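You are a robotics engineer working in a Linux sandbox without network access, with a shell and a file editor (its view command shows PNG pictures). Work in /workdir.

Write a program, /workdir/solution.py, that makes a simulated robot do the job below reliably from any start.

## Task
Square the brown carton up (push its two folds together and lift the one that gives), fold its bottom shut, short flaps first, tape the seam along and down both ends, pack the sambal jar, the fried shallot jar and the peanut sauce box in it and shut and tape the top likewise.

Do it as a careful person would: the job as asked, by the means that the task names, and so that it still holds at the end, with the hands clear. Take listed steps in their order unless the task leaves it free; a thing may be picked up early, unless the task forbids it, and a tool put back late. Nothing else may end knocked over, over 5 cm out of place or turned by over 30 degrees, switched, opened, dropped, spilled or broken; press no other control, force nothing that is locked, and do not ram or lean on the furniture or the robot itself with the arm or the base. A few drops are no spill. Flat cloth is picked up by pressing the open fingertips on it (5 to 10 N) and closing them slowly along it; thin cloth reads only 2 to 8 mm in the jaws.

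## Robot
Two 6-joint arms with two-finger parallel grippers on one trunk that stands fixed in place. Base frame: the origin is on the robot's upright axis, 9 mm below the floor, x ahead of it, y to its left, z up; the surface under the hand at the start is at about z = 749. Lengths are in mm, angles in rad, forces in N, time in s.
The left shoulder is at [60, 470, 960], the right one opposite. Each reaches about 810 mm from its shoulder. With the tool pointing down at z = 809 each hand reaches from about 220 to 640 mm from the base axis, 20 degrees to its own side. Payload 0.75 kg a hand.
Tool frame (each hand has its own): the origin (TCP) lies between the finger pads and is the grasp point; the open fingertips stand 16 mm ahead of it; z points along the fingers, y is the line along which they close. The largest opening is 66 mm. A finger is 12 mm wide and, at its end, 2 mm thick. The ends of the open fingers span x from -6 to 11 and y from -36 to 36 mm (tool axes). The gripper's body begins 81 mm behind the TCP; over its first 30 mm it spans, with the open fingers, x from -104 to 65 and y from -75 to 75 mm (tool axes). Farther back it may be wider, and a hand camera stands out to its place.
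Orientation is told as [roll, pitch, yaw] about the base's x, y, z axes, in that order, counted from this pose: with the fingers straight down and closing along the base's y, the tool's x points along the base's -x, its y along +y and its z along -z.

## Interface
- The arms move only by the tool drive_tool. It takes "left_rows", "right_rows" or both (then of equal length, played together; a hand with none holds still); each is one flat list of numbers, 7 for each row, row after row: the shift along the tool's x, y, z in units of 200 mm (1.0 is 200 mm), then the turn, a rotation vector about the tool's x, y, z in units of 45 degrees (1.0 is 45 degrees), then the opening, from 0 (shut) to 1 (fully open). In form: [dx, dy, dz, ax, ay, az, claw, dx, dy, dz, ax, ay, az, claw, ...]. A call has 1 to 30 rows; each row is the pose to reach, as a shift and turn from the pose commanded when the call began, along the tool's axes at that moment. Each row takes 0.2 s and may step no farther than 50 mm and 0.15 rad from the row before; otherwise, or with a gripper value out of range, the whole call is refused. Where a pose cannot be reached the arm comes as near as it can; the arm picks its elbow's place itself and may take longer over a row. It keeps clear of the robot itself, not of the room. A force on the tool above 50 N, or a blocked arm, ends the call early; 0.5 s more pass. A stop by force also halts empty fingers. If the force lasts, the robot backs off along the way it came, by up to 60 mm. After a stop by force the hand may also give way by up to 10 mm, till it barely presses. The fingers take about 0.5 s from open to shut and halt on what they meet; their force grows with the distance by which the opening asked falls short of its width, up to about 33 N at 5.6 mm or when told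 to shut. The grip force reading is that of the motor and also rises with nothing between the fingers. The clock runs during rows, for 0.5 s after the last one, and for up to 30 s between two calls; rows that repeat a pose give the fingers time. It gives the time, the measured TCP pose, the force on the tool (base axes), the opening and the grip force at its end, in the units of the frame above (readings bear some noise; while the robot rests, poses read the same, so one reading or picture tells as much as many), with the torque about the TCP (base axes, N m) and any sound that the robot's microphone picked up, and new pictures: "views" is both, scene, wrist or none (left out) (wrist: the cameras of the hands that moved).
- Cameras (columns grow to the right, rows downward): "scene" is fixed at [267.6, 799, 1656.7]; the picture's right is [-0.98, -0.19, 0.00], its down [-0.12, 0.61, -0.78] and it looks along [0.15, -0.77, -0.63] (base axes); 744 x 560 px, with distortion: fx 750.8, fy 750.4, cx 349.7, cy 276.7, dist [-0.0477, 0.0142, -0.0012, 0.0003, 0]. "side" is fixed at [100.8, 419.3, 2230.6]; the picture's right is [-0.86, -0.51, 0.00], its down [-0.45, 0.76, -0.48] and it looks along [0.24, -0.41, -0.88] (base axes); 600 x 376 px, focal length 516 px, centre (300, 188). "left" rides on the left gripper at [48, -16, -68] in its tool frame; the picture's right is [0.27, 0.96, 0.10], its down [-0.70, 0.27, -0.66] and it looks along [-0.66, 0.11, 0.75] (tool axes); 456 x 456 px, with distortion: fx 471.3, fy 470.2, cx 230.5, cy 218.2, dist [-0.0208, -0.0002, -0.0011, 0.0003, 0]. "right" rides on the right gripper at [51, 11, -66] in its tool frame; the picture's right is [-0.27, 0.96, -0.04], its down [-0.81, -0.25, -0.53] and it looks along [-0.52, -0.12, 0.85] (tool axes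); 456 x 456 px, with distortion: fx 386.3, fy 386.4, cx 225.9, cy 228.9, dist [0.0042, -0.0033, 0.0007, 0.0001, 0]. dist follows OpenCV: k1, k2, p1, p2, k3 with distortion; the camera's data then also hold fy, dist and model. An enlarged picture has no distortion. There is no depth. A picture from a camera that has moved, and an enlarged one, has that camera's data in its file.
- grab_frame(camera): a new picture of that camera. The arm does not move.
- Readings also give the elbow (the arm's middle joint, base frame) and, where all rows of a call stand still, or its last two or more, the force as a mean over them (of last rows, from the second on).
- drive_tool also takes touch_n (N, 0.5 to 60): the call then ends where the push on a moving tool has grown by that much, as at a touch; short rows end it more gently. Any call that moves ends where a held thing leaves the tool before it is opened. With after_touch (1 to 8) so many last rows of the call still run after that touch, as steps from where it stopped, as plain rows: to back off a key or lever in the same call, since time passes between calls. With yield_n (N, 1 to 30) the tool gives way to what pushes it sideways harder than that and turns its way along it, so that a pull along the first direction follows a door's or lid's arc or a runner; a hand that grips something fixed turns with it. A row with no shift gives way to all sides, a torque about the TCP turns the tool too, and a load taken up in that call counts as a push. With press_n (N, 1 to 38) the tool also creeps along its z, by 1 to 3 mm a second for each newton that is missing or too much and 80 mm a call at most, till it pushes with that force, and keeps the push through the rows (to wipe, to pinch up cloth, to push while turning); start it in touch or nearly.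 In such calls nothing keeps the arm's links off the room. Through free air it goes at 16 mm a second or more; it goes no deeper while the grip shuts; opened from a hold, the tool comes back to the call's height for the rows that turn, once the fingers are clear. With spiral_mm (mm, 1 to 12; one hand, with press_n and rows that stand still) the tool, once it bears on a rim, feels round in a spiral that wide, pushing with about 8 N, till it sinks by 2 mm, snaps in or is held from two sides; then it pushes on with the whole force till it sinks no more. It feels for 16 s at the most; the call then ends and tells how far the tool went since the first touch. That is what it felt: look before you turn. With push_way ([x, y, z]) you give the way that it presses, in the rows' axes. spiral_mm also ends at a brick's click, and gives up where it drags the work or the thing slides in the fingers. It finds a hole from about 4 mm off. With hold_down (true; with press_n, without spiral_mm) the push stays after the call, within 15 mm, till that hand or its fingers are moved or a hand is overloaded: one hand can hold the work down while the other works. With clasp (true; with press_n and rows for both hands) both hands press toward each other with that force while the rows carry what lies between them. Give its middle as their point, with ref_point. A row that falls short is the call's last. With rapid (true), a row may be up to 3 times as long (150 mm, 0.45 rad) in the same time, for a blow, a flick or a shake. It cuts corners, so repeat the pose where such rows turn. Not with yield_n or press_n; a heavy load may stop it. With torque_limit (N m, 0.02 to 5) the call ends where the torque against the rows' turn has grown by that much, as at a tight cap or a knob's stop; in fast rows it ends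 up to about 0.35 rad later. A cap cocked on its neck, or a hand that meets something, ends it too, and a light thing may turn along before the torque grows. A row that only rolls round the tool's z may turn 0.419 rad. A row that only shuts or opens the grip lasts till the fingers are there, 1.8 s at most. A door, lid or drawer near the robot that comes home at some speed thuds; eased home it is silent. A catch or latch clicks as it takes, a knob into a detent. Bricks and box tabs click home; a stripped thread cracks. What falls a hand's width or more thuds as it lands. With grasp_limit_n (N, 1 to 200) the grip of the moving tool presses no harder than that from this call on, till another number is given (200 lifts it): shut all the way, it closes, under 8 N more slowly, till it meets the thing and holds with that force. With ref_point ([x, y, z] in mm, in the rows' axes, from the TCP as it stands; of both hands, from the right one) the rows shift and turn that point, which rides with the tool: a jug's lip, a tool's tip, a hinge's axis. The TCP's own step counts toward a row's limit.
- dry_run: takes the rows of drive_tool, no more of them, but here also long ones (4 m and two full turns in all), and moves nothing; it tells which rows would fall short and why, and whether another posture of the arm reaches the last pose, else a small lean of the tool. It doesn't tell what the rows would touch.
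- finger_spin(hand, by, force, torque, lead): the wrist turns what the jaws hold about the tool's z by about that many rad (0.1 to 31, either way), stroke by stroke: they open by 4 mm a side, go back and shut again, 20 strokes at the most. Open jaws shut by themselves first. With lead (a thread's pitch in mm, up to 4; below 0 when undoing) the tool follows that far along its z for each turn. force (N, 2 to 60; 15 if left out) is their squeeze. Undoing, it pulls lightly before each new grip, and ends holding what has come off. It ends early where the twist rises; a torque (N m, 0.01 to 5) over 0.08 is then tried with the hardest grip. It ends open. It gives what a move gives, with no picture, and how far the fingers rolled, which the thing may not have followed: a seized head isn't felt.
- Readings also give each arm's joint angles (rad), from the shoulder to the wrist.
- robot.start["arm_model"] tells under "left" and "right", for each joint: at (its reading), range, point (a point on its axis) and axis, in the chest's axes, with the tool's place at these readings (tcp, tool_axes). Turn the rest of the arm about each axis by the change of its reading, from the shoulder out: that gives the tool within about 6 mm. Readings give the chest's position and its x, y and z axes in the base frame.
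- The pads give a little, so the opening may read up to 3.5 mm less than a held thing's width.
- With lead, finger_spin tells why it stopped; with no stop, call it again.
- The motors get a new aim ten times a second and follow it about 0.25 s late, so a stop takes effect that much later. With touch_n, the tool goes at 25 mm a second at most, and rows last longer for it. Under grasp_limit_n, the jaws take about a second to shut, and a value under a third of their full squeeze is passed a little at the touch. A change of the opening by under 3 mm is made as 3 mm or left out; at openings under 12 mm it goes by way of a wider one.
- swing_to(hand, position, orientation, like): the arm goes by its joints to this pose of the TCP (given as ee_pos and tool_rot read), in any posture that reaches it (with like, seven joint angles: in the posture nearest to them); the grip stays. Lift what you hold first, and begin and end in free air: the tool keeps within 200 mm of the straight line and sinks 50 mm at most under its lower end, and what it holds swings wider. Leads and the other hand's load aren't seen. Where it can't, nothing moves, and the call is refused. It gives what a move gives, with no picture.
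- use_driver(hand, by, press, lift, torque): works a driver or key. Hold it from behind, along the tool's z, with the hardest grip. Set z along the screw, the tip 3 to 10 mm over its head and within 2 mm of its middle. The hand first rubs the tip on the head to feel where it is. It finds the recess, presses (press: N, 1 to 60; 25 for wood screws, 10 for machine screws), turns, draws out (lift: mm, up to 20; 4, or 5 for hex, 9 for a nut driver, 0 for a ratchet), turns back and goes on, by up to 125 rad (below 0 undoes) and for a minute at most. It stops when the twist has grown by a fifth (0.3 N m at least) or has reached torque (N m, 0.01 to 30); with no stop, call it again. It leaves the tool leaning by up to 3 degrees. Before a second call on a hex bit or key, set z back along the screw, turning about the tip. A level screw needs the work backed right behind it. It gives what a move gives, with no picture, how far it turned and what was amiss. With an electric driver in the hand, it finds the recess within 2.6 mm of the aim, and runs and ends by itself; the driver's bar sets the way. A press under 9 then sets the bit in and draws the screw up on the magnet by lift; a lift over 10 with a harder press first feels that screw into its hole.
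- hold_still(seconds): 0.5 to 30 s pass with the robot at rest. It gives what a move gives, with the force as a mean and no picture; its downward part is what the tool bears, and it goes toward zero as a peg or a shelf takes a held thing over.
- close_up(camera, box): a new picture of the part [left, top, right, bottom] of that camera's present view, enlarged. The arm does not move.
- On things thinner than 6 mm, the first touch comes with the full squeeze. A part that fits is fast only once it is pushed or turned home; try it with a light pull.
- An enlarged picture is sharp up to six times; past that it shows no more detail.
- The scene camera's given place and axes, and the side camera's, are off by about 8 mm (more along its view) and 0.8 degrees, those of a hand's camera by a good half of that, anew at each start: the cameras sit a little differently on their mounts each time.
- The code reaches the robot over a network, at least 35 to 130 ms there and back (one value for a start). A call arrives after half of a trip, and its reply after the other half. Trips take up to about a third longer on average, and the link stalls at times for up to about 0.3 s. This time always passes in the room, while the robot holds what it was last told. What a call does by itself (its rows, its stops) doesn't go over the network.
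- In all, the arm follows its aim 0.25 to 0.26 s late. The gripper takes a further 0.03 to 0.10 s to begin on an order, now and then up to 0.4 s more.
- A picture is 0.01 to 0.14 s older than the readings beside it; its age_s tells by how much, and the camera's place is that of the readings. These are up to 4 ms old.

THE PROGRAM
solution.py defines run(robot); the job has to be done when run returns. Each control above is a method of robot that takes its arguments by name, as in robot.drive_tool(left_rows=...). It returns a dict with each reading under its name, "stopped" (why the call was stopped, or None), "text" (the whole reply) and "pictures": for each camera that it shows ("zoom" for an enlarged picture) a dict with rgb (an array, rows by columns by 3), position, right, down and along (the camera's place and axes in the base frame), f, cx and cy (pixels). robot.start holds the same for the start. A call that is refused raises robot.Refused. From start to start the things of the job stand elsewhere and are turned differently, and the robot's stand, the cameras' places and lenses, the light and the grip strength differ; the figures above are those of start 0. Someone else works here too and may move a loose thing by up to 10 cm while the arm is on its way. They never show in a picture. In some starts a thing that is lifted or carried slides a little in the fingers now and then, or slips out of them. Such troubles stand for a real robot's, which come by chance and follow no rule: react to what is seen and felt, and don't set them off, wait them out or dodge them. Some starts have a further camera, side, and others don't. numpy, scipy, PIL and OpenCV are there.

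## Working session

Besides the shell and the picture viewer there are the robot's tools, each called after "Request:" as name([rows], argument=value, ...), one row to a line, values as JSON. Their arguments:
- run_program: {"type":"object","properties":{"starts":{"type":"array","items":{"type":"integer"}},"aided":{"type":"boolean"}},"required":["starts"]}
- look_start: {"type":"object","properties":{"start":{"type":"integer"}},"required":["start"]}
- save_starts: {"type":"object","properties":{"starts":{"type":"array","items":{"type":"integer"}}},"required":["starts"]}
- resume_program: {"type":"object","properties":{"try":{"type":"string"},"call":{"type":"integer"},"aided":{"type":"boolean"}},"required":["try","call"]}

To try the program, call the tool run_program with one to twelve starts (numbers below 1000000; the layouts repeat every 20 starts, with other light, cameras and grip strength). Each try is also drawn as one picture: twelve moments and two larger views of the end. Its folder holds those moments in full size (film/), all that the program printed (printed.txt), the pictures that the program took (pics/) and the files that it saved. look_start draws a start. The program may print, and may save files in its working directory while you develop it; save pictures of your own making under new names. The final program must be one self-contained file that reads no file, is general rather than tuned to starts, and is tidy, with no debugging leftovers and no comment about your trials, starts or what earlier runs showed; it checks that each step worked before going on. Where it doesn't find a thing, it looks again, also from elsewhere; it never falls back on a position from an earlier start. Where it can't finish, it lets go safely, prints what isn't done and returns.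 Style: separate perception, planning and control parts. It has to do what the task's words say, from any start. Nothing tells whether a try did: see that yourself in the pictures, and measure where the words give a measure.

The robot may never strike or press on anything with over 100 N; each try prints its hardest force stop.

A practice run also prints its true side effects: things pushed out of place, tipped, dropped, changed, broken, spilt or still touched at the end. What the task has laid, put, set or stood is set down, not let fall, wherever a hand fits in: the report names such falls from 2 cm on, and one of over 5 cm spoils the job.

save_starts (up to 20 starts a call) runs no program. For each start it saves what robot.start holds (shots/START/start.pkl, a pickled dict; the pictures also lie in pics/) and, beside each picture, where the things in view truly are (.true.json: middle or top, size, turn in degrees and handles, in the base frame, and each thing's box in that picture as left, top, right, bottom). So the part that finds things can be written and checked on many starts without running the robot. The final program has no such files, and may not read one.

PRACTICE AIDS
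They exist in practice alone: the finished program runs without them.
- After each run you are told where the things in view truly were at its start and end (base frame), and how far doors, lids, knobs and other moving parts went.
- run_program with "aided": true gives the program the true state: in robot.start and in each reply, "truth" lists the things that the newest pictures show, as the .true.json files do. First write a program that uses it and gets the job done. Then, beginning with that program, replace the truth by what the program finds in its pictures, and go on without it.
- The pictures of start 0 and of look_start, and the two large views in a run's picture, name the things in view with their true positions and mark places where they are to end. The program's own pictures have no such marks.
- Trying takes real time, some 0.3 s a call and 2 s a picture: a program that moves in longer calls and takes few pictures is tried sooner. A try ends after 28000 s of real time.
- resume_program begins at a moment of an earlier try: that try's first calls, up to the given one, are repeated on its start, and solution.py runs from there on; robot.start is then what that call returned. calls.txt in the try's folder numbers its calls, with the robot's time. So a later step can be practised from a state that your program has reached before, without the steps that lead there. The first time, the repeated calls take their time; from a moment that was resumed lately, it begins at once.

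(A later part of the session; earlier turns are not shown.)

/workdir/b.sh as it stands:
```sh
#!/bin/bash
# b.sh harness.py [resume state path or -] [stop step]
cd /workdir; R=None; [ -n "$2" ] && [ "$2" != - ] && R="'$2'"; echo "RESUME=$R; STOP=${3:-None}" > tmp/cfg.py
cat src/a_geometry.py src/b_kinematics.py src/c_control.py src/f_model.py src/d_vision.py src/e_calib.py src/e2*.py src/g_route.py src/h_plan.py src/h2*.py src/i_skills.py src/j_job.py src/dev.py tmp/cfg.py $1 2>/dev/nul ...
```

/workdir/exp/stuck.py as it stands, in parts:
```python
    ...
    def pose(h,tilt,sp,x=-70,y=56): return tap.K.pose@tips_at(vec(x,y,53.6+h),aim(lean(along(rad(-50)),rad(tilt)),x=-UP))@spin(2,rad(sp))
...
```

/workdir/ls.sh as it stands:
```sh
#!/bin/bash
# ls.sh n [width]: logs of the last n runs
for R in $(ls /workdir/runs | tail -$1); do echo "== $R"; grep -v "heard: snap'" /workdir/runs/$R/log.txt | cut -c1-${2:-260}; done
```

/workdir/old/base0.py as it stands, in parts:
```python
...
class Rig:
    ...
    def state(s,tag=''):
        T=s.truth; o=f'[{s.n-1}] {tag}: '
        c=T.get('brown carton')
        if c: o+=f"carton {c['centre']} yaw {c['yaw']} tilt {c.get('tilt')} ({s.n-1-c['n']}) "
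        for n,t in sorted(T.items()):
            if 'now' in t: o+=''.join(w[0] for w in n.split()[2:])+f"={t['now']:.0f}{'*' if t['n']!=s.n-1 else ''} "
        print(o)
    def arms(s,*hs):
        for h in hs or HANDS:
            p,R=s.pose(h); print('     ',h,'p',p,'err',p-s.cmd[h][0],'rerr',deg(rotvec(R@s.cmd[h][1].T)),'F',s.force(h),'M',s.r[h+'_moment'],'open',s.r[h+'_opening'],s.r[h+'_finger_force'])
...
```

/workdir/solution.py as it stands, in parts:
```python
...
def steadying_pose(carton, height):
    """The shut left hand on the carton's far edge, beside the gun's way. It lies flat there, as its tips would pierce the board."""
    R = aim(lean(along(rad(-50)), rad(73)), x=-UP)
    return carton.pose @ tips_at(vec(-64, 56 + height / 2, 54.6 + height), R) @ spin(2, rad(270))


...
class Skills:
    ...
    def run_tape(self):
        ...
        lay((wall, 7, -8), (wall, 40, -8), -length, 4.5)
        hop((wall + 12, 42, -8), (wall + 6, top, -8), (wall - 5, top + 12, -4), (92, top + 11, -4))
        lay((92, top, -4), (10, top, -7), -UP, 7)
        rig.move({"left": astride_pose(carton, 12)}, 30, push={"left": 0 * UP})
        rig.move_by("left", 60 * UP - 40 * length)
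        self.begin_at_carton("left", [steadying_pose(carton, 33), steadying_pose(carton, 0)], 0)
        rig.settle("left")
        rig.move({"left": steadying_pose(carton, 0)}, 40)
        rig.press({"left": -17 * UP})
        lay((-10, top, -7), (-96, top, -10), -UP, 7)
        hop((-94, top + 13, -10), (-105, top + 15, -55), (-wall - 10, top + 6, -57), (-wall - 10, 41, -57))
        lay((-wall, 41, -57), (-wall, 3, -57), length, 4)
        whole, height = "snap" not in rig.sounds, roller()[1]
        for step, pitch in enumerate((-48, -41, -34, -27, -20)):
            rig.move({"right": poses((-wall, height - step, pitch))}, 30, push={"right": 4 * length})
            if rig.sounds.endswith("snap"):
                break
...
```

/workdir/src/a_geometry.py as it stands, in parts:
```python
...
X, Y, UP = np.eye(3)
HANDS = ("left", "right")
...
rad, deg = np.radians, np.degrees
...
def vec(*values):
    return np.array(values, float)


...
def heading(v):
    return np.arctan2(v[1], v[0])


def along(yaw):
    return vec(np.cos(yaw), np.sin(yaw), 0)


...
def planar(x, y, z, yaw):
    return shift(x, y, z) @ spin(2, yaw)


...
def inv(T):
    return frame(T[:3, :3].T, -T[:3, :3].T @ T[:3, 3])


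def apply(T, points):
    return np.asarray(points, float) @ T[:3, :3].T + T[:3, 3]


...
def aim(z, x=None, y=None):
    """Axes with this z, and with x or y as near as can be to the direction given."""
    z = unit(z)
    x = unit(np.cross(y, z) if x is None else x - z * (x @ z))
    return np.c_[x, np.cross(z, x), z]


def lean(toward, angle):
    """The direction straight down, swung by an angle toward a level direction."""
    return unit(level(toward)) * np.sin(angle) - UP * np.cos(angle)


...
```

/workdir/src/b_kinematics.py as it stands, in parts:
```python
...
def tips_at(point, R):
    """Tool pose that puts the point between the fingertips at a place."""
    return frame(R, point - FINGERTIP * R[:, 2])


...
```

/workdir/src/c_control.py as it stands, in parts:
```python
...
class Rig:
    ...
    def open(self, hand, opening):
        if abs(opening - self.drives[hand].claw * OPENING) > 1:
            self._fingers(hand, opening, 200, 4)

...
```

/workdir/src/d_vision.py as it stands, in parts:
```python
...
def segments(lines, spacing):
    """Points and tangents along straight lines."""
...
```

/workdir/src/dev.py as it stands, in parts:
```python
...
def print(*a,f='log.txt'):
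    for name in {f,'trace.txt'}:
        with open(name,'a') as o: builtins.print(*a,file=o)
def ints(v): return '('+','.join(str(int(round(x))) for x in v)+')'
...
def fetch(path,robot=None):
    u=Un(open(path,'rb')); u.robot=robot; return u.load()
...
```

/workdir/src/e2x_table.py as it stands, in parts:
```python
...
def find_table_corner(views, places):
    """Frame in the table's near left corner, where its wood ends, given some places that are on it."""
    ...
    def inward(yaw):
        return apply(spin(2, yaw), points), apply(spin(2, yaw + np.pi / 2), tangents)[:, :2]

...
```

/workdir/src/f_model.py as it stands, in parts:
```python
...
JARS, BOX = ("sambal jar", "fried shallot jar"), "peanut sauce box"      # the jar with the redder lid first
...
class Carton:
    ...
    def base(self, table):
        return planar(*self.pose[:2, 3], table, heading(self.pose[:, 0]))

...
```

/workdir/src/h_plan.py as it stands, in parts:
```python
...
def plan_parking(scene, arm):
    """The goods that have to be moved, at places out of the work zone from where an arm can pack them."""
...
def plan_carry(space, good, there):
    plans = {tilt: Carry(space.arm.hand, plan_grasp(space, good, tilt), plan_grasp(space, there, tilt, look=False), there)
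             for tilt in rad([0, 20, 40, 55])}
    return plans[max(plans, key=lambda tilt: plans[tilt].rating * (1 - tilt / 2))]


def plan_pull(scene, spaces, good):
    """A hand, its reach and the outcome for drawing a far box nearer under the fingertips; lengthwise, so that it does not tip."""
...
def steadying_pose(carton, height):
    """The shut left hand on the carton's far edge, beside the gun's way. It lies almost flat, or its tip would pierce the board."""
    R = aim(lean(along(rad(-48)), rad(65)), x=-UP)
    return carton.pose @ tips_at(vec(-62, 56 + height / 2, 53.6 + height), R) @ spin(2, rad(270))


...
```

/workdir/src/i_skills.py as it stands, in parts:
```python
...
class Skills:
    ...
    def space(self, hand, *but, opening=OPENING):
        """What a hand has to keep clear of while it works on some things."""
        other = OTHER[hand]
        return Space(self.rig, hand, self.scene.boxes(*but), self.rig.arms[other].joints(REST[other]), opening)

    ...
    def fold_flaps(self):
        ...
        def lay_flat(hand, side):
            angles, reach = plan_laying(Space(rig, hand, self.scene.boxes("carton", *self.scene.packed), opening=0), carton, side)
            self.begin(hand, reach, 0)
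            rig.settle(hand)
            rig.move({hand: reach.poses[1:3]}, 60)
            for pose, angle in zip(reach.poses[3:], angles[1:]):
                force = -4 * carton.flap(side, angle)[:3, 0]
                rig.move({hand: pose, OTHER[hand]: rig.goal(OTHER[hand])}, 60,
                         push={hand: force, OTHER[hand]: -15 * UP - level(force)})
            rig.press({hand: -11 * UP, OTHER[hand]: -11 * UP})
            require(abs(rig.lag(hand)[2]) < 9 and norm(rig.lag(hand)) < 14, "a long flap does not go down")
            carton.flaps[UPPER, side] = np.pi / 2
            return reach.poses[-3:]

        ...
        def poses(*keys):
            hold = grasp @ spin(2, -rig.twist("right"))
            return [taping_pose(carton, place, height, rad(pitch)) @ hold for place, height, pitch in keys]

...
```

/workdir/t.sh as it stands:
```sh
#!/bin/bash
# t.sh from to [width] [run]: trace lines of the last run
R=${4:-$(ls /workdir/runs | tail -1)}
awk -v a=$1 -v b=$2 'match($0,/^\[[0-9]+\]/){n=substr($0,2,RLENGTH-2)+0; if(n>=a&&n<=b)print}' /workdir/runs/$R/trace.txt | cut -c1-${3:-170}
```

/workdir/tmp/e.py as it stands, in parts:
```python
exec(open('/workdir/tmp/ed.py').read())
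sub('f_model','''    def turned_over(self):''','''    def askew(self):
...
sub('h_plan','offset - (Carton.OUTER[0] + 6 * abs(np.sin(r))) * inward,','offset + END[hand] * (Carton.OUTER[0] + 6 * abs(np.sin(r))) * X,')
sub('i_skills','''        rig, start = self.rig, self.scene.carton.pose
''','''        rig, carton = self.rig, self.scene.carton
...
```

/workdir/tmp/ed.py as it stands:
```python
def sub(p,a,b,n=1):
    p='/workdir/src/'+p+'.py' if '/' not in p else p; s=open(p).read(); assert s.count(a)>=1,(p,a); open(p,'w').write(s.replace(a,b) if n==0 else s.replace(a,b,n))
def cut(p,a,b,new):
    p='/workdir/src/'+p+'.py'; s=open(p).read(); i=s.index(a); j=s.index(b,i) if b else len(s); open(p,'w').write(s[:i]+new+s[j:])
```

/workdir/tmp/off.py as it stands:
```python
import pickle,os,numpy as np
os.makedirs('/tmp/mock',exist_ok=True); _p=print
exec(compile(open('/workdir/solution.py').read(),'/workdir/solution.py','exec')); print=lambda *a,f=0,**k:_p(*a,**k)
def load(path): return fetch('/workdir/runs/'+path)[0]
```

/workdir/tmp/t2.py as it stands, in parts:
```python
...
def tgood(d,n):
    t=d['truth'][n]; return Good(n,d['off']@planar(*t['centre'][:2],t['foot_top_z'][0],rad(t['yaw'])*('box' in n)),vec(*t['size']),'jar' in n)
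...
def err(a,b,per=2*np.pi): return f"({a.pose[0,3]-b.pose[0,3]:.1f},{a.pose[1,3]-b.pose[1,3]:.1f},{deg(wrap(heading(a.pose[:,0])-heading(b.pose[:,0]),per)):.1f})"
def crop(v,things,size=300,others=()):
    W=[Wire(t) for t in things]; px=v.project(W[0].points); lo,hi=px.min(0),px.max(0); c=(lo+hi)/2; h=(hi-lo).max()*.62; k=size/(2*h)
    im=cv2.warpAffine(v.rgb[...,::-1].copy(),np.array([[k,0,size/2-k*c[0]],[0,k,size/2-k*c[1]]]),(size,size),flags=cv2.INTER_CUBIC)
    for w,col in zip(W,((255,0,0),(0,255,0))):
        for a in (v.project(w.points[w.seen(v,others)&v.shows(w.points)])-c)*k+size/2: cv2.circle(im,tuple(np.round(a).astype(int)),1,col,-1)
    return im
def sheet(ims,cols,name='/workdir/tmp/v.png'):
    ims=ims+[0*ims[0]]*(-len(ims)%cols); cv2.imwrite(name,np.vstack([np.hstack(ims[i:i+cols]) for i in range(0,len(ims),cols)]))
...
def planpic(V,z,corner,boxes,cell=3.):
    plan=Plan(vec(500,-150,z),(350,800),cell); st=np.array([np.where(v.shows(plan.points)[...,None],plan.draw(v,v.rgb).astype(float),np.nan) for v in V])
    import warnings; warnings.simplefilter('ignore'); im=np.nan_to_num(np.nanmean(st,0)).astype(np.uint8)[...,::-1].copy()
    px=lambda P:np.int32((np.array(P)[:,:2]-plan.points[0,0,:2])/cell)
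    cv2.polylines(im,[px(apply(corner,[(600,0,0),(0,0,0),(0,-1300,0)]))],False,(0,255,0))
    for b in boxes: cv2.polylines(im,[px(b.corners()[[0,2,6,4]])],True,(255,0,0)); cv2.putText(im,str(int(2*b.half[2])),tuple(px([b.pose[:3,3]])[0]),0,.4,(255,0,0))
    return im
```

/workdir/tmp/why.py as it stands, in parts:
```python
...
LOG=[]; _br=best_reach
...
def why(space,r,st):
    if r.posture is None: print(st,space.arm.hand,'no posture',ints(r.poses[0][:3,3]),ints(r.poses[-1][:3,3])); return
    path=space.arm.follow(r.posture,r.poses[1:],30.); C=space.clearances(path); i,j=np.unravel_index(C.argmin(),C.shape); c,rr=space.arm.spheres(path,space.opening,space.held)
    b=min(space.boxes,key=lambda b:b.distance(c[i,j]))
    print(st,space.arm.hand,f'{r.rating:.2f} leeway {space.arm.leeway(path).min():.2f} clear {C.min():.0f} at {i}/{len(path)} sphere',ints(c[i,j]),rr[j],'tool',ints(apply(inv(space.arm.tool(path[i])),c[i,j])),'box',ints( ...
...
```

Request:
resume_program(try="067_start15", call=309, aided=true)

```text
start 15: the program ran to its end; ended at 808 s after 39 calls; force stops 0; side effects: tape gun is still touched; picture: runs/069_start15/film.png
truly, at the start (base frame, mm): sambal jar middle [359.0, 69.0, 779.0], turned -94.0 degrees; brown carton inside top [383.0, -124.0, 815.0], turned -111.0 degrees; fried shallot jar middle [355.0, 146.0, 779.0], turned -79.0 degrees; peanut sauce box middle [479.0, 29.0, 761.0], turned -70.0 degrees; brown carton back top flap middle [451.0, -299.0, 752.0], turned to 0.0 degrees (shut 90.0, open 0.0); brown carton back wall middle [372.0, -269.0, 752.0], turned to 178.0 degrees (shut 90.0, open 0.0); brown carton right top flap middle [436.0, -326.0, 746.0], turned to -0.0 degrees (shut 90.0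, open 0.0); brown carton right wall middle [361.0, -298.0, 746.0], turned to 2.0 degrees (shut 90.0, open 0.0); brown carton left bottom flap middle [358.0, -82.0, 750.0], turned to 0.0 degrees (shut 90.0, open 0.0); brown carton back bottom flap middle [294.0, -239.0, 752.0], turned to 0.0 degrees (shut 90.0, open 0.0); brown carton right bottom flap middle [287.0, -269.0, 746.0], turned to -0.0 degrees (shut 90.0, open 0.0); brown carton front top flap middle [501.0, -169.0, 743.0], turned to 0.0 degrees (shut 90.0, open 0.0); brown carton left top flap middle [508.0, -139.0, 750.0], turned to 0.0 degrees (shut 90.0, open 0.0); brown carton left wall middle [433.0, -110.0, 750.0], turned to 2.0 degrees (shut 90.0, open 0.0); brown carton front bottom flap middle [344.0, -109.0, 743.0], turned to 0.0 degrees (shut 90.0, open 0.0); red tape gun middle [407.0, -567.0, 771.0], turned 2.0 degrees
truly, at the end (base frame, mm): brown carton middle [353.0, -84.0, 861.0], turned -63.0 degrees; sambal jar middle [300.0, 282.0, 779.0], turned -79.0 degrees; brown carton inside top [417.0, -51.0, 903.0], turned -63.0 degrees; fried shallot jar middle [322.0, 381.0, 779.0], turned -50.0 degrees; peanut sauce box middle [453.0, 297.0, 761.0], turned -2.0 degrees; brown carton left bottom flap middle [387.0, 8.0, 905.0], turned to 89.7 degrees (shut 90.0, open 0.0); red tape gun middle [462.0, -157.0, 1118.0], turned -72.0 degrees; brown carton back bottom flap middle [450.0, -35.0, 909.0], turned to 90.0 degrees (shut 90.0, open 0.0); brown carton left wall middle [371.0, 40.0, 861.0], turned to 89.7 degrees (shut 90.0, open 0.0); brown carton back wall middle [481.0, -19.0, 861.0], turned to 90.3 degrees (shut 90.0, open 0.0); brown carton front bottom flap middle [385.0, -67.0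, 909.0], turned to 90.0 degrees (shut 90.0, open 0.0); brown carton right bottom flap middle [448.0, -110.0, 905.0], turned to 89.7 degrees (shut 90.0, open 0.0); brown carton left top flap middle [371.0, 39.0, 781.0], turned to 0.0 degrees (shut 90.0, open 0.0); brown carton back top flap middle [481.0, -19.0, 777.0], turned to 0.0 degrees (shut 90.0, open 0.0); brown carton right wall middle [464.0, -142.0, 861.0], turned to 89.7 degrees (shut 90.0, open 0.0); brown carton front top flap middle [354.0, -83.0, 777.0], turned to 1.0 degrees (shut 90.0, open 0.0)
truly, parts that move: brown carton back top flap turns from 90 (shut) to 0 (open) degrees: 0 at the start, -3.8 to 0.9 on the way, 0 at the end; brown carton back wall turns from 90 (shut) to 0 (open) degrees: 178 at the start, 45 to 178 on the way, 90.3 at the end; brown carton right top flap turns from 90 (shut) to 0 (open) degrees: -0 at the start, -0 to -0 on the way, -0 at the end; brown carton right wall turns from 90 (shut) to 0 (open) degrees: 2 at the start, 2 to 135 on the way, 89.7 at the end; brown carton left bottom flap turns from 90 (shut) to 0 (open) degrees: 0 at the start, 0 to 99.2 on the way, 89.7 at the end; brown carton back bottom flap turns from 90 (shut) to 0 (open) degrees: 0 at the start, 0 to 90.3 on the way, 90 at the end; brown carton right bottom flap turns from 90 (shut) to 0 (open) degrees: -0 at the start, -0 to 99.1 on the way, 89.7 at the end; brown carton front top flap turns from 90 (shut) to 0 (open) degrees: 0 at the start, 0 to 4.2 on the way, 1 at the end
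```

```bash
cd /workdir && ./ls.sh 1
```

```text
== 069_start15
C(412,-62,861) y-64 t0 s0 f(90,90,90,90)
64 0 12 [-70.1  56.1  49.8] [-70.1  56.1  49.8] C(412,-62,861) y-64 t0 s0 f(90,90,90,90)
64 0 17 [-69.9  56.5  49.8] [-69.9  56.6  49.8] C(411,-63,861) y-64 t0 s0 f(90,90,90,90)
60 8 12 [-70.6  56.2  53.5] [-70.8  56.1  53.3] C(411,-62,861) y-64 t0 s0 f(90,90,90,90)
60 8 17 [-70.2  55.1  52.5] [-69.9  55.3  52.4] C(412,-57,872) y-64 t6 s0 f(90,90,90,90)
rock 12.000000000000002 C(410,-66,889) y-64 t7 s0 f(90,90,90,90)
rock -24.000000000000004 C(414,-56,873) y-64 t6 s0 f(90,90,90,90)
rock -20.0 C(417,-51,861) y-63 t0 s0 f(90,90,90,90)
```

```bash
cd /workdir; python3 - <<'EOF'
exec(open('tmp/ed.py').read())
if 'rad(73)' in open('src/h_plan.py').read():
    sub('h_plan','''It lies flat there, as its tips would pierce the board."""
    R = aim(lean(along(rad(-50)), rad(73)), x=-UP)
    return carton.pose @ tips_at(vec(-64, 56 + height / 2, 54.6 + height), R)''','''It lies almost flat, or its tip would pierce the board."""
    R = aim(lean(along(rad(-48)), rad(65)), x=-UP)
    return carton.pose @ tips_at(vec(-62, 56 + height / 2, 53.6 + height), R)''')
    sub('i_skills','-17 * UP','-15 * UP')
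EOF
for s in 13 32 27 10 56; do echo == $s; grep -v "heard: snap'" runs/067_start$s/log.txt | cut -c1-200 | sed -n '3,11p' | grep -v "square_up\|turn_b\|fold"; done; head -20 runs/067_start13/see.txt
```

```text
== 13
  @135 [('carry', 2289), ('begin', 2242), ('require', 28)] C(448,-126,820) y-114 t90 s88 f(0,0,0,0)
Trying to set the goods aside: the left hand cannot reach its work
  @185 [('bring_nearer', 2720), ('pull_box', 2275), ('check_good', 2198)] C(448,-126,820) y-114 t90 s88 f(0,0,0,0)
Trying to set the goods aside: the peanut sauce box is not where it was
  @249 [('carry', 2289), ('begin', 2242), ('require', 28)] C(448,-126,820) y-115 t90 s88 f(0,0,0,0)
Trying to set the goods aside: the left hand cannot reach its work
59-269 set the goods aside FAILED Trouble('3 tries to set the goods aside failed') [('require', 28)] C(448,-126,820) y-114 t90 s88 f(0,0,0,0)
== 32
  @102 [('carry', 2287), ('require', 28)] C(336,-326,812) y-97 t90 s88 f(0,0,0,0)
Trying to set the goods aside: the fried shallot jar cannot be set down where it should
  @180 [('carry', 2287), ('require', 28)] C(336,-326,812) y-97 t90 s88 f(0,0,0,0)
Trying to set the goods aside: the fried shallot jar cannot be set down where it should
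  @246 [('carry', 2287), ('require', 28)] C(336,-326,812) y-97 t90 s88 f(0,0,0,0)
Trying to set the goods aside: the fried shallot jar cannot be set down where it should
61-267 set the goods aside FAILED Trouble('3 tries to set the goods aside failed') [('require', 28)] C(336,-326,812) y-97 t90 s88 f(0,0,0,0)
== 27
  !! 85 ['heard: thud', 'stopped in row 8 (left hand): the held thing left the tool; the commanded pose is now the measured one']
  @85 [('carry', 2301), ('begin', 2245), ('travel', 1638)] C(512,-233,816) y-97 t90 s88 f(0,0,0,0)
Trying to set the goods aside: stopped in row 8 (left hand): the held thing left the tool; the commanded pose is now the measured one
61-112 set the goods aside FAILED Trouble('the sambal jar or the fried shallot jar is not to be seen') [('review', 2184), ('find_goods', 2134), ('find_jars', 2146), ('_search', 2078), ('require', 28)]
== 10
  @100 [('carry', 2291), ('check_good', 2198), ('_confirm', 2194)] C(448,-195,812) y-82 t90 s88 f(0,0,0,0)
Trying to set the goods aside: the peanut sauce box is not where it was
  @130 [('bring_nearer', 2720), ('pull_box', 2275), ('check_good', 2198)] C(448,-195,812) y-82 t90 s88 f(0,0,0,0)
Trying to set the goods aside: the peanut sauce box is not where it was
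62-186 set_goods_aside 253s   
313-427 tape 276s C(413,-61,857) y-63 t0 s0 f(90,90,90,90)  rips 15 snaps 1
== 56
60-119 set_goods_aside 118s   
253-378 tape 316s C(408,-57,852) y-63 t0 s0 f(90,90,90,90)  rips 15 snaps 1
378-406 turn_upright 74s C(414,22,783) y-87 t0 s0 f(0,1,0,1)  
406-438 open_up 75s C(412,21,783) y-86 t0 s0 f(0,0,0,-61)  
  @470 [('carry', 2291), ('check_good', 2198), ('_confirm', 2194)] C(412,21,783) y-86 t0 s0 f(0,0,0,-61)
Trying to pack the jars and the box: the sambal jar is not where it was
  [59] find_jars cillllrrr ndar 0.00 ['(-1,-1)', '(0,-2)'] 4s
  [59] find_box cillllrrr ndar 0.87 ['(1,-1)'] 1s
  [59] find_gun cillllrrr ndar 0.86 ['(2,0)'] 1s
  [62] find_near l Good 0.72 ['(2,1)'] 0s
  [83] find_near l Good 0.72 ['(-1,-2)'] 0s
  [105] find_near l Good 0.73 ['(4,0)'] 0s
  [115] find_box lci ndar 0.93 ['(0,-1)'] 0s
  [120] find_near l Good 0.50 ['(9,-5)'] 0s
  [131] find_box li ndar 0.25 ['NONE'] 0s
  [135] find_box lci ndar 0.89 ['(1,-1)'] 0s
  [144] find_carton lrci list 0.78 ['e(1,-1,0) y0 s-0 f(0,0,0,0)'] 3s
  [147] find_jars li ndar 0.78 ['(0,0)', '(0,-1)'] 1s
  [151] find_box lci ndar 0.91 ['(0,-1)'] 0s
  [155] find_gun rci ndar 0.88 ['(2,-1)'] 0s
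  [163] find_near l Good 0.50 ['(11,-3)'] 0s
  [174] find_box li ndar 0.25 ['NONE'] 0s
  [178] find_box lci ndar 0.89 ['(1,-1)'] 0s
  [185] find_near l Good 0.43 ['NONE'] 0s
  [196] find_carton lrci list 0.76 ['e(1,-1,0) y0 s-0 f(0,0,0,0)'] 3s
  [199] find_jars li ndar 0.76 ['(0,-1)', '(0,-2)'] 1s
```

```bash
cd /workdir; grep -h "find_near.*Good" runs/067*/see.txt | awk '{print $3,$5,$6}' | tr '\n' ';' | tr -d "[]'"; echo; cat > tmp/b1.py <<'EOF'
exec(open('/workdir/tmp/t2.py').read())
ims=[]
for r,n in ((13,120),(13,185),(10,100),(10,130),(56,470),(13,105)):
    d=fetch(f'/workdir/runs/067_start{r}/see{n}_near.pkl'); g=d['more'][0]; t=tgood(d,g.name); print(r,n,err(g,t,np.pi),ints(t.pose[:2,3]),g.size,t.size)
    ims.append(crop(d['views'][0],[g,t],330))
sheet(ims,3)
for r in (13,10):
  for p in sorted(glob.glob(f'/workdir/runs/067_start{r}/see*_box.pkl'))[:12]:
    d=fetch(p); t=d['truth'][BOX]; print(r,d['n'],ints(t['centre']),t['yaw'],t['tilt'],end='; ')
EOF
python3 tmp/b1.py
```

```text
l 0.83 (-1,0);l 0.88 (-1,0);l 0.39 NONE;l 0.43 NONE;l 0.47 (-1,0);l 0.92 (-1,-1);l 0.94 (-1,-1);lci 0.97 (-1,-1);l 0.81 (-1,-1);l 0.86 (-1,-1);lci 0.95 (0,-1);l 0.76 (0,-1);lci 0.92 (0,-1);l 0.72 (2,1);l 0.72 (-1,-2);l 0.73 (4,0);l 0.50 (9,-5);l 0.50 (11,-3);l 0.43 NONE;l 0.44 NONE;l 0.47 (3,-1);l 0.83 (-1,1);l 0.86 (-2,2);l 0.89 (-1,1);l 0.81 (1,0);l 0.76 (0,1);l 0.91 (2,0);l 0.86 (0,1);l 0.86 (0,0);l 0.84 (0,-1);l 0.83 (-3,0);l 0.87 (-2,0);l 0.85 (1,-2);l 0.80 (-1,-1);l 0.93 (-1,-1);r 0.67 (-2,1);r 0.73 (-2,1);l 0.89 (-1,-1);r 0.71 (-2,0);r 0.69 (-4,0);r 0.67 (-3,1);r 0.65 (-4,-1);l 0.72 (2,1);l 0.84 (3,0);l 0.88 (2,0);l 0.87 (3,1);l 0.90 (3,0);l 0.78 (7,2);l 0.85 (6,2);l 0.90 (6,3);l 0.94 (9,3);lci 0.87 (0,-1);l 0.18 NONE;l 0.76 (16,-1);lci 0.93 (0,-1);l 0.82 (9,3);lci 0.86 (2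,0);l 0.85 (-4,-1);l 0.83 (-2,0);l 0.81 (-2,0);
13 120 (0.1,-1.4,0.6) (532,106) [85.3 50.2 39.4] [86. 50. 43.]
13 185 (0.8,-0.7,0.3) (532,106) [84.3 49.6 42.5] [86. 50. 43.]
10 100 (-71.0,-2.7,-1.6) (585,20) [83.2 48.9 36.7] [84. 49. 37.]
10 130 (0.0,-0.7,-0.5) (585,20) [83.1 48.9 36.6] [84. 49. 37.]
56 470 (-54.1,-61.6,0.0) (369,422) [53.9 53.9 73.9] [54. 54. 77.]
13 105 (0.7,-1.0,-0.3) (605,178) [85.1 50.1 40. ] [86. 50. 43.]
13 115 (540,103,767) -123.0 0; 13 131 (540,103,767) -123.0 0; 13 135 (540,103,767) -123.0 0; 13 151 (540,103,767) -123.0 0; 13 174 (540,103,767) -123.0 0; 13 178 (540,103,767) -123.0 0; 13 203 (540,103,767) -123.0 0; 13 225 (541,103,767) -123.0 0; 13 229 (541,103,767) -123.0 0; 13 245 (541,103,767) -123.0 0; 13 249 (541,103,767) -123.0 0; 13 265 (541,103,767) -123.0 0; 10 118 (586,19,757) 173.0 0; 10 147 (586,19,757) 173.0 0; 10 164 (482,26,757) 173.0 0; 10 186 (428,360,757) 179.0 0; 
```

View /workdir/tmp/v.png

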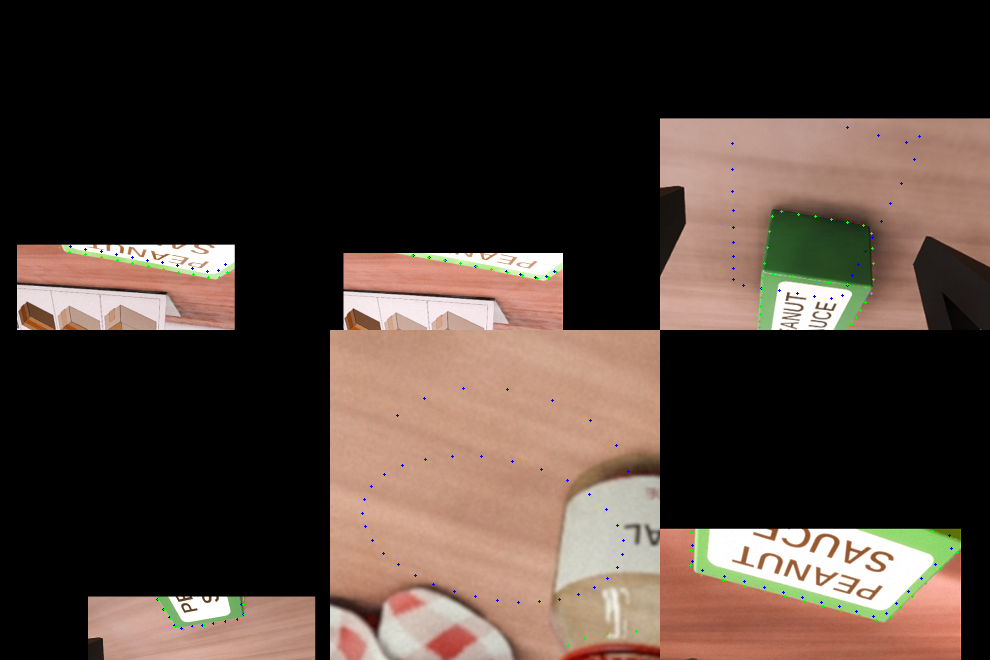

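```bash
cd /workdir && ./t.sh 103 126 170 067_start13 | cut -c1-18,56-; echo; ./t.sh 78 90 170 067_start27 | cut -c1-18,55-; cat > tmp/b2.py <<'EOF'
import sys; sys.argv=sys.argv[:1]; exec(open('/workdir/tmp/why.py').read())
for p in sorted(glob.glob('/workdir/runs/067_start13/state1*.pkl'))[:1]:
    j,i,n,T=fetch(p,R()); sc=j.scene
    hand,reach,there=plan_pull(sc,{h:j.skills.space(h,BOX) for h in HANDS},sc.goods[BOX]); g=sc.goods[BOX]
    print(n,hand,reach.rating,ints(there.pose[:2,3]-g.pose[:2,3]),[ints(apply(inv(g.pose)@reach.poses[1],(0,s,16))) for s in(-12,12)],reach.poses[1][:3,2]*10,[(x.name[:4],ints(x.pose[:2,3])) for x in sc.goods.values()])
for p in sorted(glob.glob('/workdir/runs/067_start32/state[12]*.pkl'))[:1]:
    j,i,n,T=fetch(p,R()); sc=j.scene; print(n,[(x.name[:4],ints(x.pose[:2,3])) for x in sc.goods.values()],[(x.name[:4],ints(x.pose[:2,3])) for x in plan_parking(sc,j.rig.arms['left'])],ints(sc.corner[:2,3]),[(ints(b.pose[:2,3]),ints(2*b.half)) for b in sc.fixtures])
    t=plan_parking(sc,j.rig.arms['left'])[0]; LOG.clear(); plan_carry(j.skills.space('left',t.name),sc.goods[t.name],t)
    for x in LOG: why(*x)
d=fetch(sorted(glob.glob('/workdir/runs/067_start27/see*jars.pkl'))[0]); print({k:v for k,v in d['truth'].items() if 'jar' in k})
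sheet([cv2.resize(v.rgb[...,::-1],(450,450)) for v in d['views'][:1]]+[cv2.resize(cv2.imread(sorted(glob.glob('/workdir/runs/067_start32/pics/*side.png'))[-1])[:,100:476],(450,450))],2)
EOF
python3 tmp/b2.py | cut -c1-900 | sed "s/\[[^]]*plan_grasp'\]//"
```

```text
[103] pull_b:2274 ,0) |l e(-2,0,-1) p(0,0,0) o66 
[104] pull_b:2274 ,0) |l e(1,1,0) p(0,0,0) o66 
[106] pull_b:2276 ,0) |l e(2,1,4) p(0,0,0) o26 
[107] pull_b:2277 ,0) |l e(2,0,3) p(0,0,-7) o26 
[108] pull_b:2278 ,0) |l e(9,10,5) p(0,0,-7) o23 
[109] pull_b:2279 ,0) |l e(0,1,5) p(0,0,0) o23 
[110] pull_b:2281 ,0) |l e(0,0,0) p(0,0,0) o23 
[111] C(448,-126,8-1,1) p(0,0,0) o23 
[112] C(448,-126,8-1,3) p(0,0,0) o66 
[116] C(448,-126,8,-1) p(0,0,0) o66 
[117] pull_b:2273 ,0) |l e(-2,-1,-3) p(0,0,0) o66 
[119] pull_b:2273 ,0) |l e(-1,0,0) p(0,0,0) o66 
[121] pull_b:2276 ,0) |l e(2,-2,6) p(0,0,0) o23 
[122] pull_b:2277 ,0) |l e(2,-4,5) p(0,0,-7) o23 
[123] pull_b:2278 ,0) |l e(-6,6,-13) p(0,0,-7) o23 
[124] pull_b:2279 ,0) |l e(-4,3,-4) p(0,0,0) o23 
[125] pull_b:2281 ,0) |l e(-1,-1,-2) p(0,0,0) o23 
[126] C(448,-126,81,0) p(0,0,0) o23 

[78] carry:2289 C() |l e(1,1,1) p(0,0,0) o66 
[79] carry:2289 C() |l e(1,-1,6) p(0,0,0) o66 
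[80] carry:2290 C() |l e(0,0,0) p(0,0,0) o66 
[82] carry:2293 C() |l e(-1,0,1) p(0,0,0) o66 
[83] carry:2294 C() |l e(-1,2,-2) p(0,0,0) o46 
[84] carry:2297 C() |l e(-1,-1,-2) p(0,0,0) o46 tw-0 F18 
[85] carry:2301 C() |l e(-27,-122,4) p(0,0,0) o0 tw0 F16 thud
[86] back_o:2257 C0) |l e(2,-1,6) p(0,0,0) o0 tw-0 F16 |r e(-1,3,1) p(0,0,0) o66 
[87] back_o:2261 C0) |l e(4,-2,7) p(0,0,0) o0 
[88] back_o:2261 C0) |l e(3,-2,7) p(0,0,0) o44 
155 left 0.7 (-106,-28) ['(-12,-2,42)', '(12,-4,42)'] [ 6.8 -5.3 -5. ] [('samb', '(558,261)'), ('frie', '(524,358)'), ('pean', '(533,104)')]
123 [('samb', '(311,-91)'), ('frie', '(524,38)'), ('pean', '(452,-31)')] [('samb', '(496,240)'), ('frie', '(532,204)'), ('pean', '(532,276)')] (480,313) [('(746,-381)', '(200,449,330)'), ('(615,88)', '(126,21,78)'), ('(642,122)', '(231,51,90)'), ('(648,172)', '(241,51,78)'), ('(650,222)', '(236,51,66)'), ('(665,260)', '(196,26,54)')]
 left no posture (311,-91,924) (311,-91,814)
 left 1.00 leeway 0.54 clear 24 at 5/6 sphere (517,270,807) 2.875 tool (-5,36,8) box (650,222,768) (118,26,33) 24
 left 1.00 leeway 0.34 clear 60 at 6/7 sphere (342,-75,800) 2.0 tool (4,34,14) box (825,-150,369) (675,1050,369) 60
 left 1.00 leeway 0.39 clear 24 at 5/6 sphere (516,268,802) 2.0 tool (-4,35,14) box (650,222,768) (118,26,33) 24
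 left 1.00 leeway 0.42 clear 25 at 6/7 sphere (222,-39,839) 15.0 tool (56,-9,-82) box (-109,0,419) (291,700,419) 25
 left 1.00 leeway 0.32 clear 24 at 5/6 sphere (502,206,804) 2.0 tool (-4,-34,14) box (648,172,774) (120,26,39) 24
 left 1.00 leeway 0.41 clear 53 at 6/7 sphere (363,-50,820) 9.0 tool (13,47,-36) box (452,-31,758) (43,25,20) 53
 left 1.00 leeway 0.49 clear 24 at 5/6 sphere (502,206,805) 2.0 tool (-4,-34,14) box (648,172,774) (120,26,39) 24
{'sambal jar': {'name': 'sambal jar', 'centre': [593.0, 212.0, 777.0], 'size': [55.0, 55.0, 70.0], 'yaw': -141.0, 'tilt': 0, 'foot_top_z': [743.0, 812.0], 'n': 100}, 'fried shallot jar': {'name': 'fried shallot jar', 'centre': [528.0, 229.0, 770.0], 'size': [55.0, 55.0, 70.0], 'yaw': -11.0, 'tilt': 90, 'foot_top_z': [740.0, 801.0], 'n': 100}}
```

View /workdir/tmp/v.png

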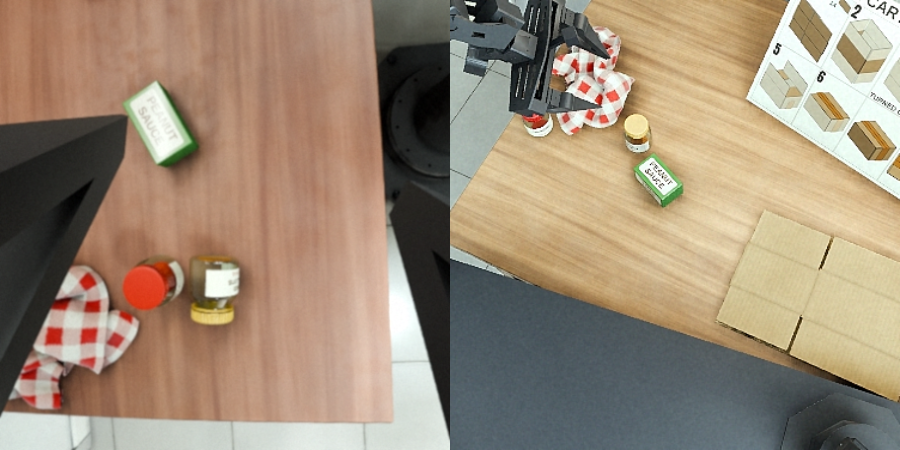

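```bash
cd /workdir && cat src/e2x_table.py; cat tmp/t6.py | cut -c1-260
```

```text
# ======================================================================================
# Perception: the table and what else is on it
# ======================================================================================

def find_table_corner(views, places):
    """Frame in the table's near left corner, where its wood ends, given some places that are on it."""
    plan, warming = Plan(vec(places[:, 0].min() + 100, places[:, 1].max() - 150, places[0, 2]), (400, 800), 4.), 0
    for view in views:
        shown = view.shows(plan.points) & ~TRUNK.hides(plan.points, view.eye)
        warmth = cv2.GaussianBlur(plan.draw(view, view.tones(1) @ WARMTH), (0, 0), 1)
        slope = np.dstack(np.gradient(warmth)[::-1]) * cv2.erode(np.uint8(shown), np.ones((7, 7)))[..., None]
        slope = slope - cv2.GaussianBlur(slope, (0, 0), 4)
        warming = warming + np.float32(unit(slope) * np.clip((norm(slope) - .004) / .03, 0, 1)[..., None])
    points, tangents = segments([((0, 0, 0), (0, -1100, 0)), ((300, 0, 0), (0, 0, 0))], 4)

    def inward(yaw):
        return apply(spin(2, yaw), points), apply(spin(2, yaw + np.pi / 2), tangents)[:, :2]

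    matches = []
    for yaw in rad(np.arange(-24, 24.1, .5)):
        turned, cells = places @ spin(2, yaw)[:3, :3], plan.points @ spin(2, yaw)[:3, :3]
        outside = (cells[..., 0] < turned[:, 0].min() - 10) | (cells[..., 1] > turned[:, 1].max() + 35)
        matches.append(plan.match(warming * outside[..., None], inward, [yaw]))
    return max(matches, key=lambda match: match[0])[1]


def clutter_mask(view, table, known):
    """Where a view shows, apart from some known boxes, something with far more sharp edges than a table top has."""
    free = np.uint8(view.room > 3)
    for box in known:
        view.cover(free, box.corners(), np.full(8, 12.))
    scale = min(1, norm(view.eye - view.on_level(view.centre, table)) / view.focal[0] / 2.5)
    tones = view.tones(.5, 50) * np.float32([1, 1, .4])
    tones, free = (cv2.resize(image, None, fx=scale, fy=scale, interpolation=cv2.INTER_AREA) for image in (tones, free))
    mask = free * (np.hypot(norm(cv2.Sobel(tones, -1, 1, 0)), norm(cv2.Sobel(tones, -1, 0, 1))) > .5)
    for operation, size in ((cv2.MORPH_CLOSE, 31), (cv2.MORPH_OPEN, 11)):
        mask = cv2.morphologyEx(mask, operation, cv2.getStructuringElement(cv2.MORPH_ELLIPSE, (size, size)))
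    return cv2.resize(mask * free + 2 * (1 - free), view.room.shape[::-1], interpolation=cv2.INTER_NEAREST)


def accord(views, points):
    """For the cells of a level grid, how alike the views look round them; they do where a surface is."""
    total, energy = 0, 0
    for view in views:
        image = sample(view.colour[..., 0], view.project(points))
        detail = np.tanh((image - cv2.GaussianBlur(image, (0, 0), 2.5)) / 20) * view.shows(points, 8)
        total, energy = total + detail, energy + detail ** 2
    return cv2.GaussianBlur(total ** 2 - energy, (0, 0), 4) / (cv2.GaussianBlur(energy, (0, 0), 4) + .2)


def heap_on(cells, heights):
    return Box.spanning(cells.min(0) - 3, cells.max(0) + (3, 3, 1.2 * np.percentile(heights, 80) + 15))


def board_on(cells):
    """A list with a box round the leaflet, which leans back, if some cells of the table begin at its long straight foot."""
    front = np.array([cells[cells[:, 1] == y].min(0) for y in np.unique(cells[:, 1])])

    def foot(yaw, within=12):
        turned = apply(spin(2, -yaw), front)
        return turned[np.abs(turned[:, 0] - np.percentile(turned[:, 0], 20)) < within]

    yaw = max(rad(np.arange(-25, 31)), key=lambda yaw: len(foot(yaw, 4)))
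    if len(foot(yaw)) < 45:
        return []
    base = spin(2, yaw) @ shift(foot(yaw)[:, 0].mean(), *foot(yaw)[:, 1:].min(0)) @ spin(1, rad(15))
    return [Box.spanning((0, -15, 0), (200, np.ptp(foot(yaw)[:, 1]) + 15, 330), base)]


def find_fixtures(views, corner, known):
    """Boxes round what else stands on the table: it looks cluttered in nearly all views, and is as high as they accord."""
    table = corner[2, 3]
    points, heights = Plan(vec(520, -150, table), (300, 800), 5.).points, np.arange(10, 290, 10)
    cluttered, clear = 0, 0
    for view in views:
        looks, shown = sample(clutter_mask(view, table, known), view.project(points), cv2.INTER_NEAREST), view.shows(points)
        cluttered, clear = cluttered + (shown & (looks == 1)), clear + (shown & (looks == 0))
    foot = np.uint8((cluttered >= 2) & (cluttered > 2 * clear) & (inside(corner @ shift(50 * X), points) > 20))
    count, patches = cv2.connectedComponents(cv2.morphologyEx(foot, cv2.MORPH_OPEN, np.ones((7, 7))))
    tops = heights[np.argmax([accord(views, points + height * UP) for height in heights], 0)]
    strips, boxes = np.indices(foot.shape)[0] // 10, []
    for patch in (patches == label for label in range(1, count)):
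        boxes += board_on(points[patch]) or [heap_on(points[cells], tops[cells])
                                             for cells in (patch & (strips == strip) for strip in np.unique(strips[patch]))]
    return boxes
exec(open('/workdir/tmp/t2.py').read()); ims=[]
for p in sorted(glob.glob('/workdir/runs/'+sys.argv[1]+'*/see*fixtures.pkl')):
    d=fetch(p); sc=d['scene']; t0=time.time(); V=[v for v in d['views'] if v.camera not in sys.argv]; F=find_fixtures(V,*d['more']); ims.append(planpic(V[:9],sc.table,sc.corner,F)); print(round(time.time()-t0),end=' ')
sheet(ims,min(len(ims),7))
```

```bash
cd /workdir && cat > tmp/t7.py <<'EOF'
exec(open('/workdir/tmp/t2.py').read()); ims=[]
for p in sorted(glob.glob('/workdir/runs/0*/see*fixtures.pkl')):
    d=fetch(p); sc=d['scene']; V=d['views'][:9]
    things=np.array([sc.carton.base(sc.table),sc.gun.pose,*(g.pose for g in sc.goods.values())])[:,:3,3]
    C=[find_table_corner(W,things) for W in (V,[v for v in V if v.camera!='side'])]
    print(p[14:25],[(ints(c[:2,3]),round(deg(heading(c[:,0])))) for c in C])
    if p[23:25].strip('/') in sys.argv: ims.append(planpic(V,sc.table,C[0],[]))
if ims: sheet(ims,min(len(ims),7))
EOF
python3 tmp/t7.py 32 31 17 13; grep -n "WARMTH =" -A1 src/*.py; grep -n "def match" -A16 src/d_vision.py;  grep -n "def tones" -A10 src/d_vision.py
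```

```text
055_start9/ [('(391,328)', -10), ('(395,328)', -10)]
056_start1/ [('(236,489)', 4), ('(236,489)', 4)]
056_start14 [('(202,490)', 0), ('(462,486)', -2)]
056_start2/ [('(243,444)', -5), ('(247,448)', -6)]
056_start5/ [('(248,451)', -6), ('(248,451)', -6)]
056_start8/ [('(366,333)', -10), ('(366,333)', -10)]
056_start9/ [('(391,328)', -10), ('(391,328)', -10)]
062_start25 [('(249,450)', -6), ('(249,450)', -6)]
062_start28 [('(366,333)', -10), ('(362,333)', -10)]
062_start29 [('(391,328)', -10), ('(391,328)', -10)]
062_start34 [('(197,491)', 0), ('(197,491)', 0)]
067_start10 [('(277,422)', 0), ('(277,422)', 0)]
067_start13 [('(358,549)', -8), ('(362,549)', -8)]
067_start15 [('(236,441)', -2), ('(236,441)', -2)]
067_start17 [('(203,393)', -1), ('(203,393)', -1)]
067_start20 [('(363,395)', -6), ('(359,395)', -5)]
067_start27 [('(347,419)', -5), ('(347,419)', -5)]
067_start31 [('(254,509)', 1), ('(250,509)', 2)]
067_start32 [('(480,313)', -8), ('(480,309)', -8)]
067_start4/ [('(339,441)', -7), ('(343,445)', -7)]
067_start43 [('(110,567)', 9), ('(614,655)', 10)]
067_start56 [('(191,488)', 2), ('(195,492)', 0)]
067_start6/ [('(323,373)', -11), ('(323,373)', -11)]
src/d_vision.py:7:WARMTH = np.float32([0, .5, 1])              # red against blue, from those axes
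src/d_vision.py-8-
215:    def match(self, image, pattern, yaws, scales=(1.,)):
216-        """Best (score, pose, scale) of a pattern: a function of yaw that gives points and their weights."""
217-        best = (-np.inf, None, None)
218-        for yaw, scale in itertools.product(yaws, scales):
219-            points, weights = pattern(yaw)
220-            cells = np.round(points[:, :2] * scale / self.cell).astype(int)
221-            half = np.abs(cells).max(0)
222-            kernel = np.zeros((2 * half[1] + 1, 2 * half[0] + 1, image.shape[2]), np.float32)
223-            np.add.at(kernel, (cells[:, 1] + half[1], cells[:, 0] + half[0]), weights)
224-            score = sum(cv2.filter2D(image[..., c], -1, kernel[..., c], borderType=cv2.BORDER_CONSTANT)
225-                        for c in range(image.shape[2]))
226-            row, column = np.unravel_index(score.argmax(), score.shape)
227-            if score[row, column] / len(points) > best[0]:
228-                best = (score[row, column] / len(points), planar(*self.points[row, column], yaw), scale)
229-        return best
230-
231-
83:    def tones(self, soften, dark=25):
84-        """The picture in logarithmic brightness and tints, in which light and shade differ little."""
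85-        return cv2.GaussianBlur(np.log(self.rgb.astype(np.float32) + dark) @ COLOUR_AXES.T, (0, 0), soften)
86-
87-    def cover(self, mask, centres, radii):
88-        """Blank in a mask the hull of some spheres."""
89-        front = self.depth(centres) > 12
90-        if front.any():
91-            ring = np.array([self.pose[:3, :3] @ along(a) for a in np.arange(8) * np.pi / 4])
92-            pixels = self.project(centres[front, None] + radii[front, None, None] * ring).reshape(-1, 2)
93-            cv2.fillConvexPoly(mask, cv2.convexHull(np.clip(pixels, -8000, 8000).astype(np.int32)), 0)
```

View /workdir/tmp/v.png

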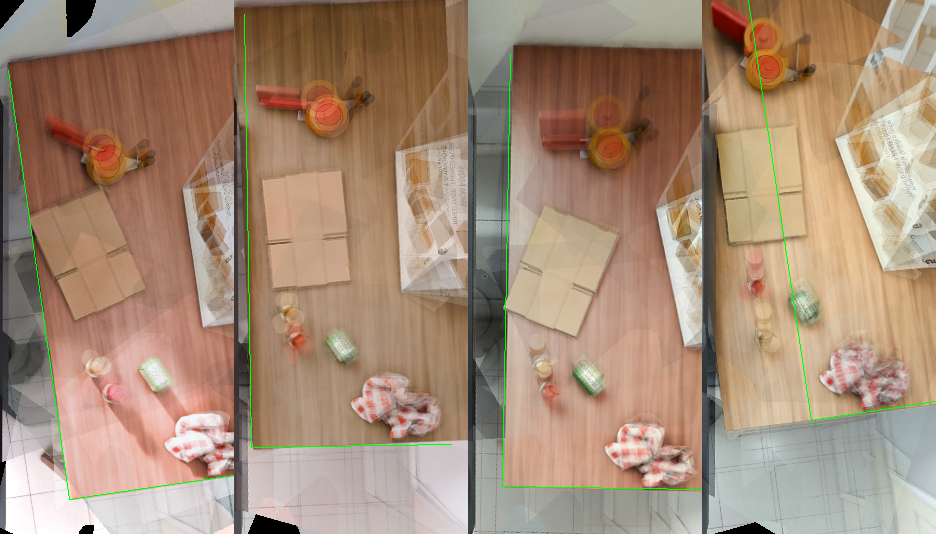

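```bash
cd /workdir && python3 - <<'EOF'
exec(open('tmp/ed.py').read())
cut('e2x_table','    points, tangents = segments(','\n\ndef clutter_mask','''
    def edge(inward, least):
        """How clearly (and where) the wood begins along a direction, at least some way before all the places."""
        depth = plan.points @ inward
        lines = np.arange((places @ inward).min() - least, depth.min(), -4)[::-1]
        profile, _ = np.histogram(depth, lines, weights=warming @ inward[:2])
        return profile.max(), (lines[profile.argmax()] + 2) * inward

    corners = []
    for yaw in rad(np.arange(-24, 24.1, .5)):
        (front, x), (left, y) = edge(along(yaw), 10), edge(along(yaw - np.pi / 2), 35)
        corners.append((front + left, planar(*(x + y)[:2], places[0, 2], yaw)))
    return max(corners, key=lambda corner: corner[0])[1]
''')
EOF
./b.sh exp/real.py -; python3 tmp/t7.py 32 43 14 56 | cut -c5- | tr -d "'" | paste - -; grep -n "segments(\|\.match(" src/*.py | cut -c1-120
```

```text
start9/ [((389,326), -10), ((393,326), -10)]	start1/ [((236,492), 4), ((236,492), 4)]
start14 [((204,488), -1), ((207,495), -2)]	start2/ [((247,445), -6), ((247,445), -6)]
start5/ [((248,448), -6), ((248,448), -6)]	start8/ [((367,333), -10), ((371,334), -11)]
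start9/ [((390,325), -10), ((393,326), -10)]	start25 [((249,452), -7), ((249,452), -7)]
start28 [((367,332), -10), ((359,328), -10)]	start29 [((391,329), -10), ((391,329), -10)]
start34 [((206,492), -2), ((197,478), 0)]	start10 [((279,422), 0), ((279,422), 0)]
start13 [((360,548), -8), ((360,548), -8)]	start15 [((236,443), -2), ((233,438), -1)]
start17 [((206,391), -2), ((202,388), -1)]	start20 [((365,393), -6), ((361,392), -5)]
start27 [((346,419), -5), ((346,419), -5)]	start31 [((256,514), 1), ((256,510), 1)]
start32 [((223,339), -7), ((223,339), -7)]	start4/ [((342,440), -7), ((342,440), -7)]
start43 [((104,566), 10), ((108,567), 10)]	start56 [((186,487), 2), ((183,486), 2)]
start6/ [((324,375), -11), ((320,370), -10)]	
src/d_vision.py:232:def segments(lines, spacing):
src/e2_wire.py:221:    _, roll, _ = plan.match(sum(plan.edge_field(view, 3) for view in views), edge_pattern(rims[:, 0],
src/e_calib.py:25:        self.points, self.tangents = segments(lines, 6)
src/e_calib.py:39:        _, pose, scale = plan.match(plan.edge_field(view, blur), edge_pattern(self.points, self.tangen
```

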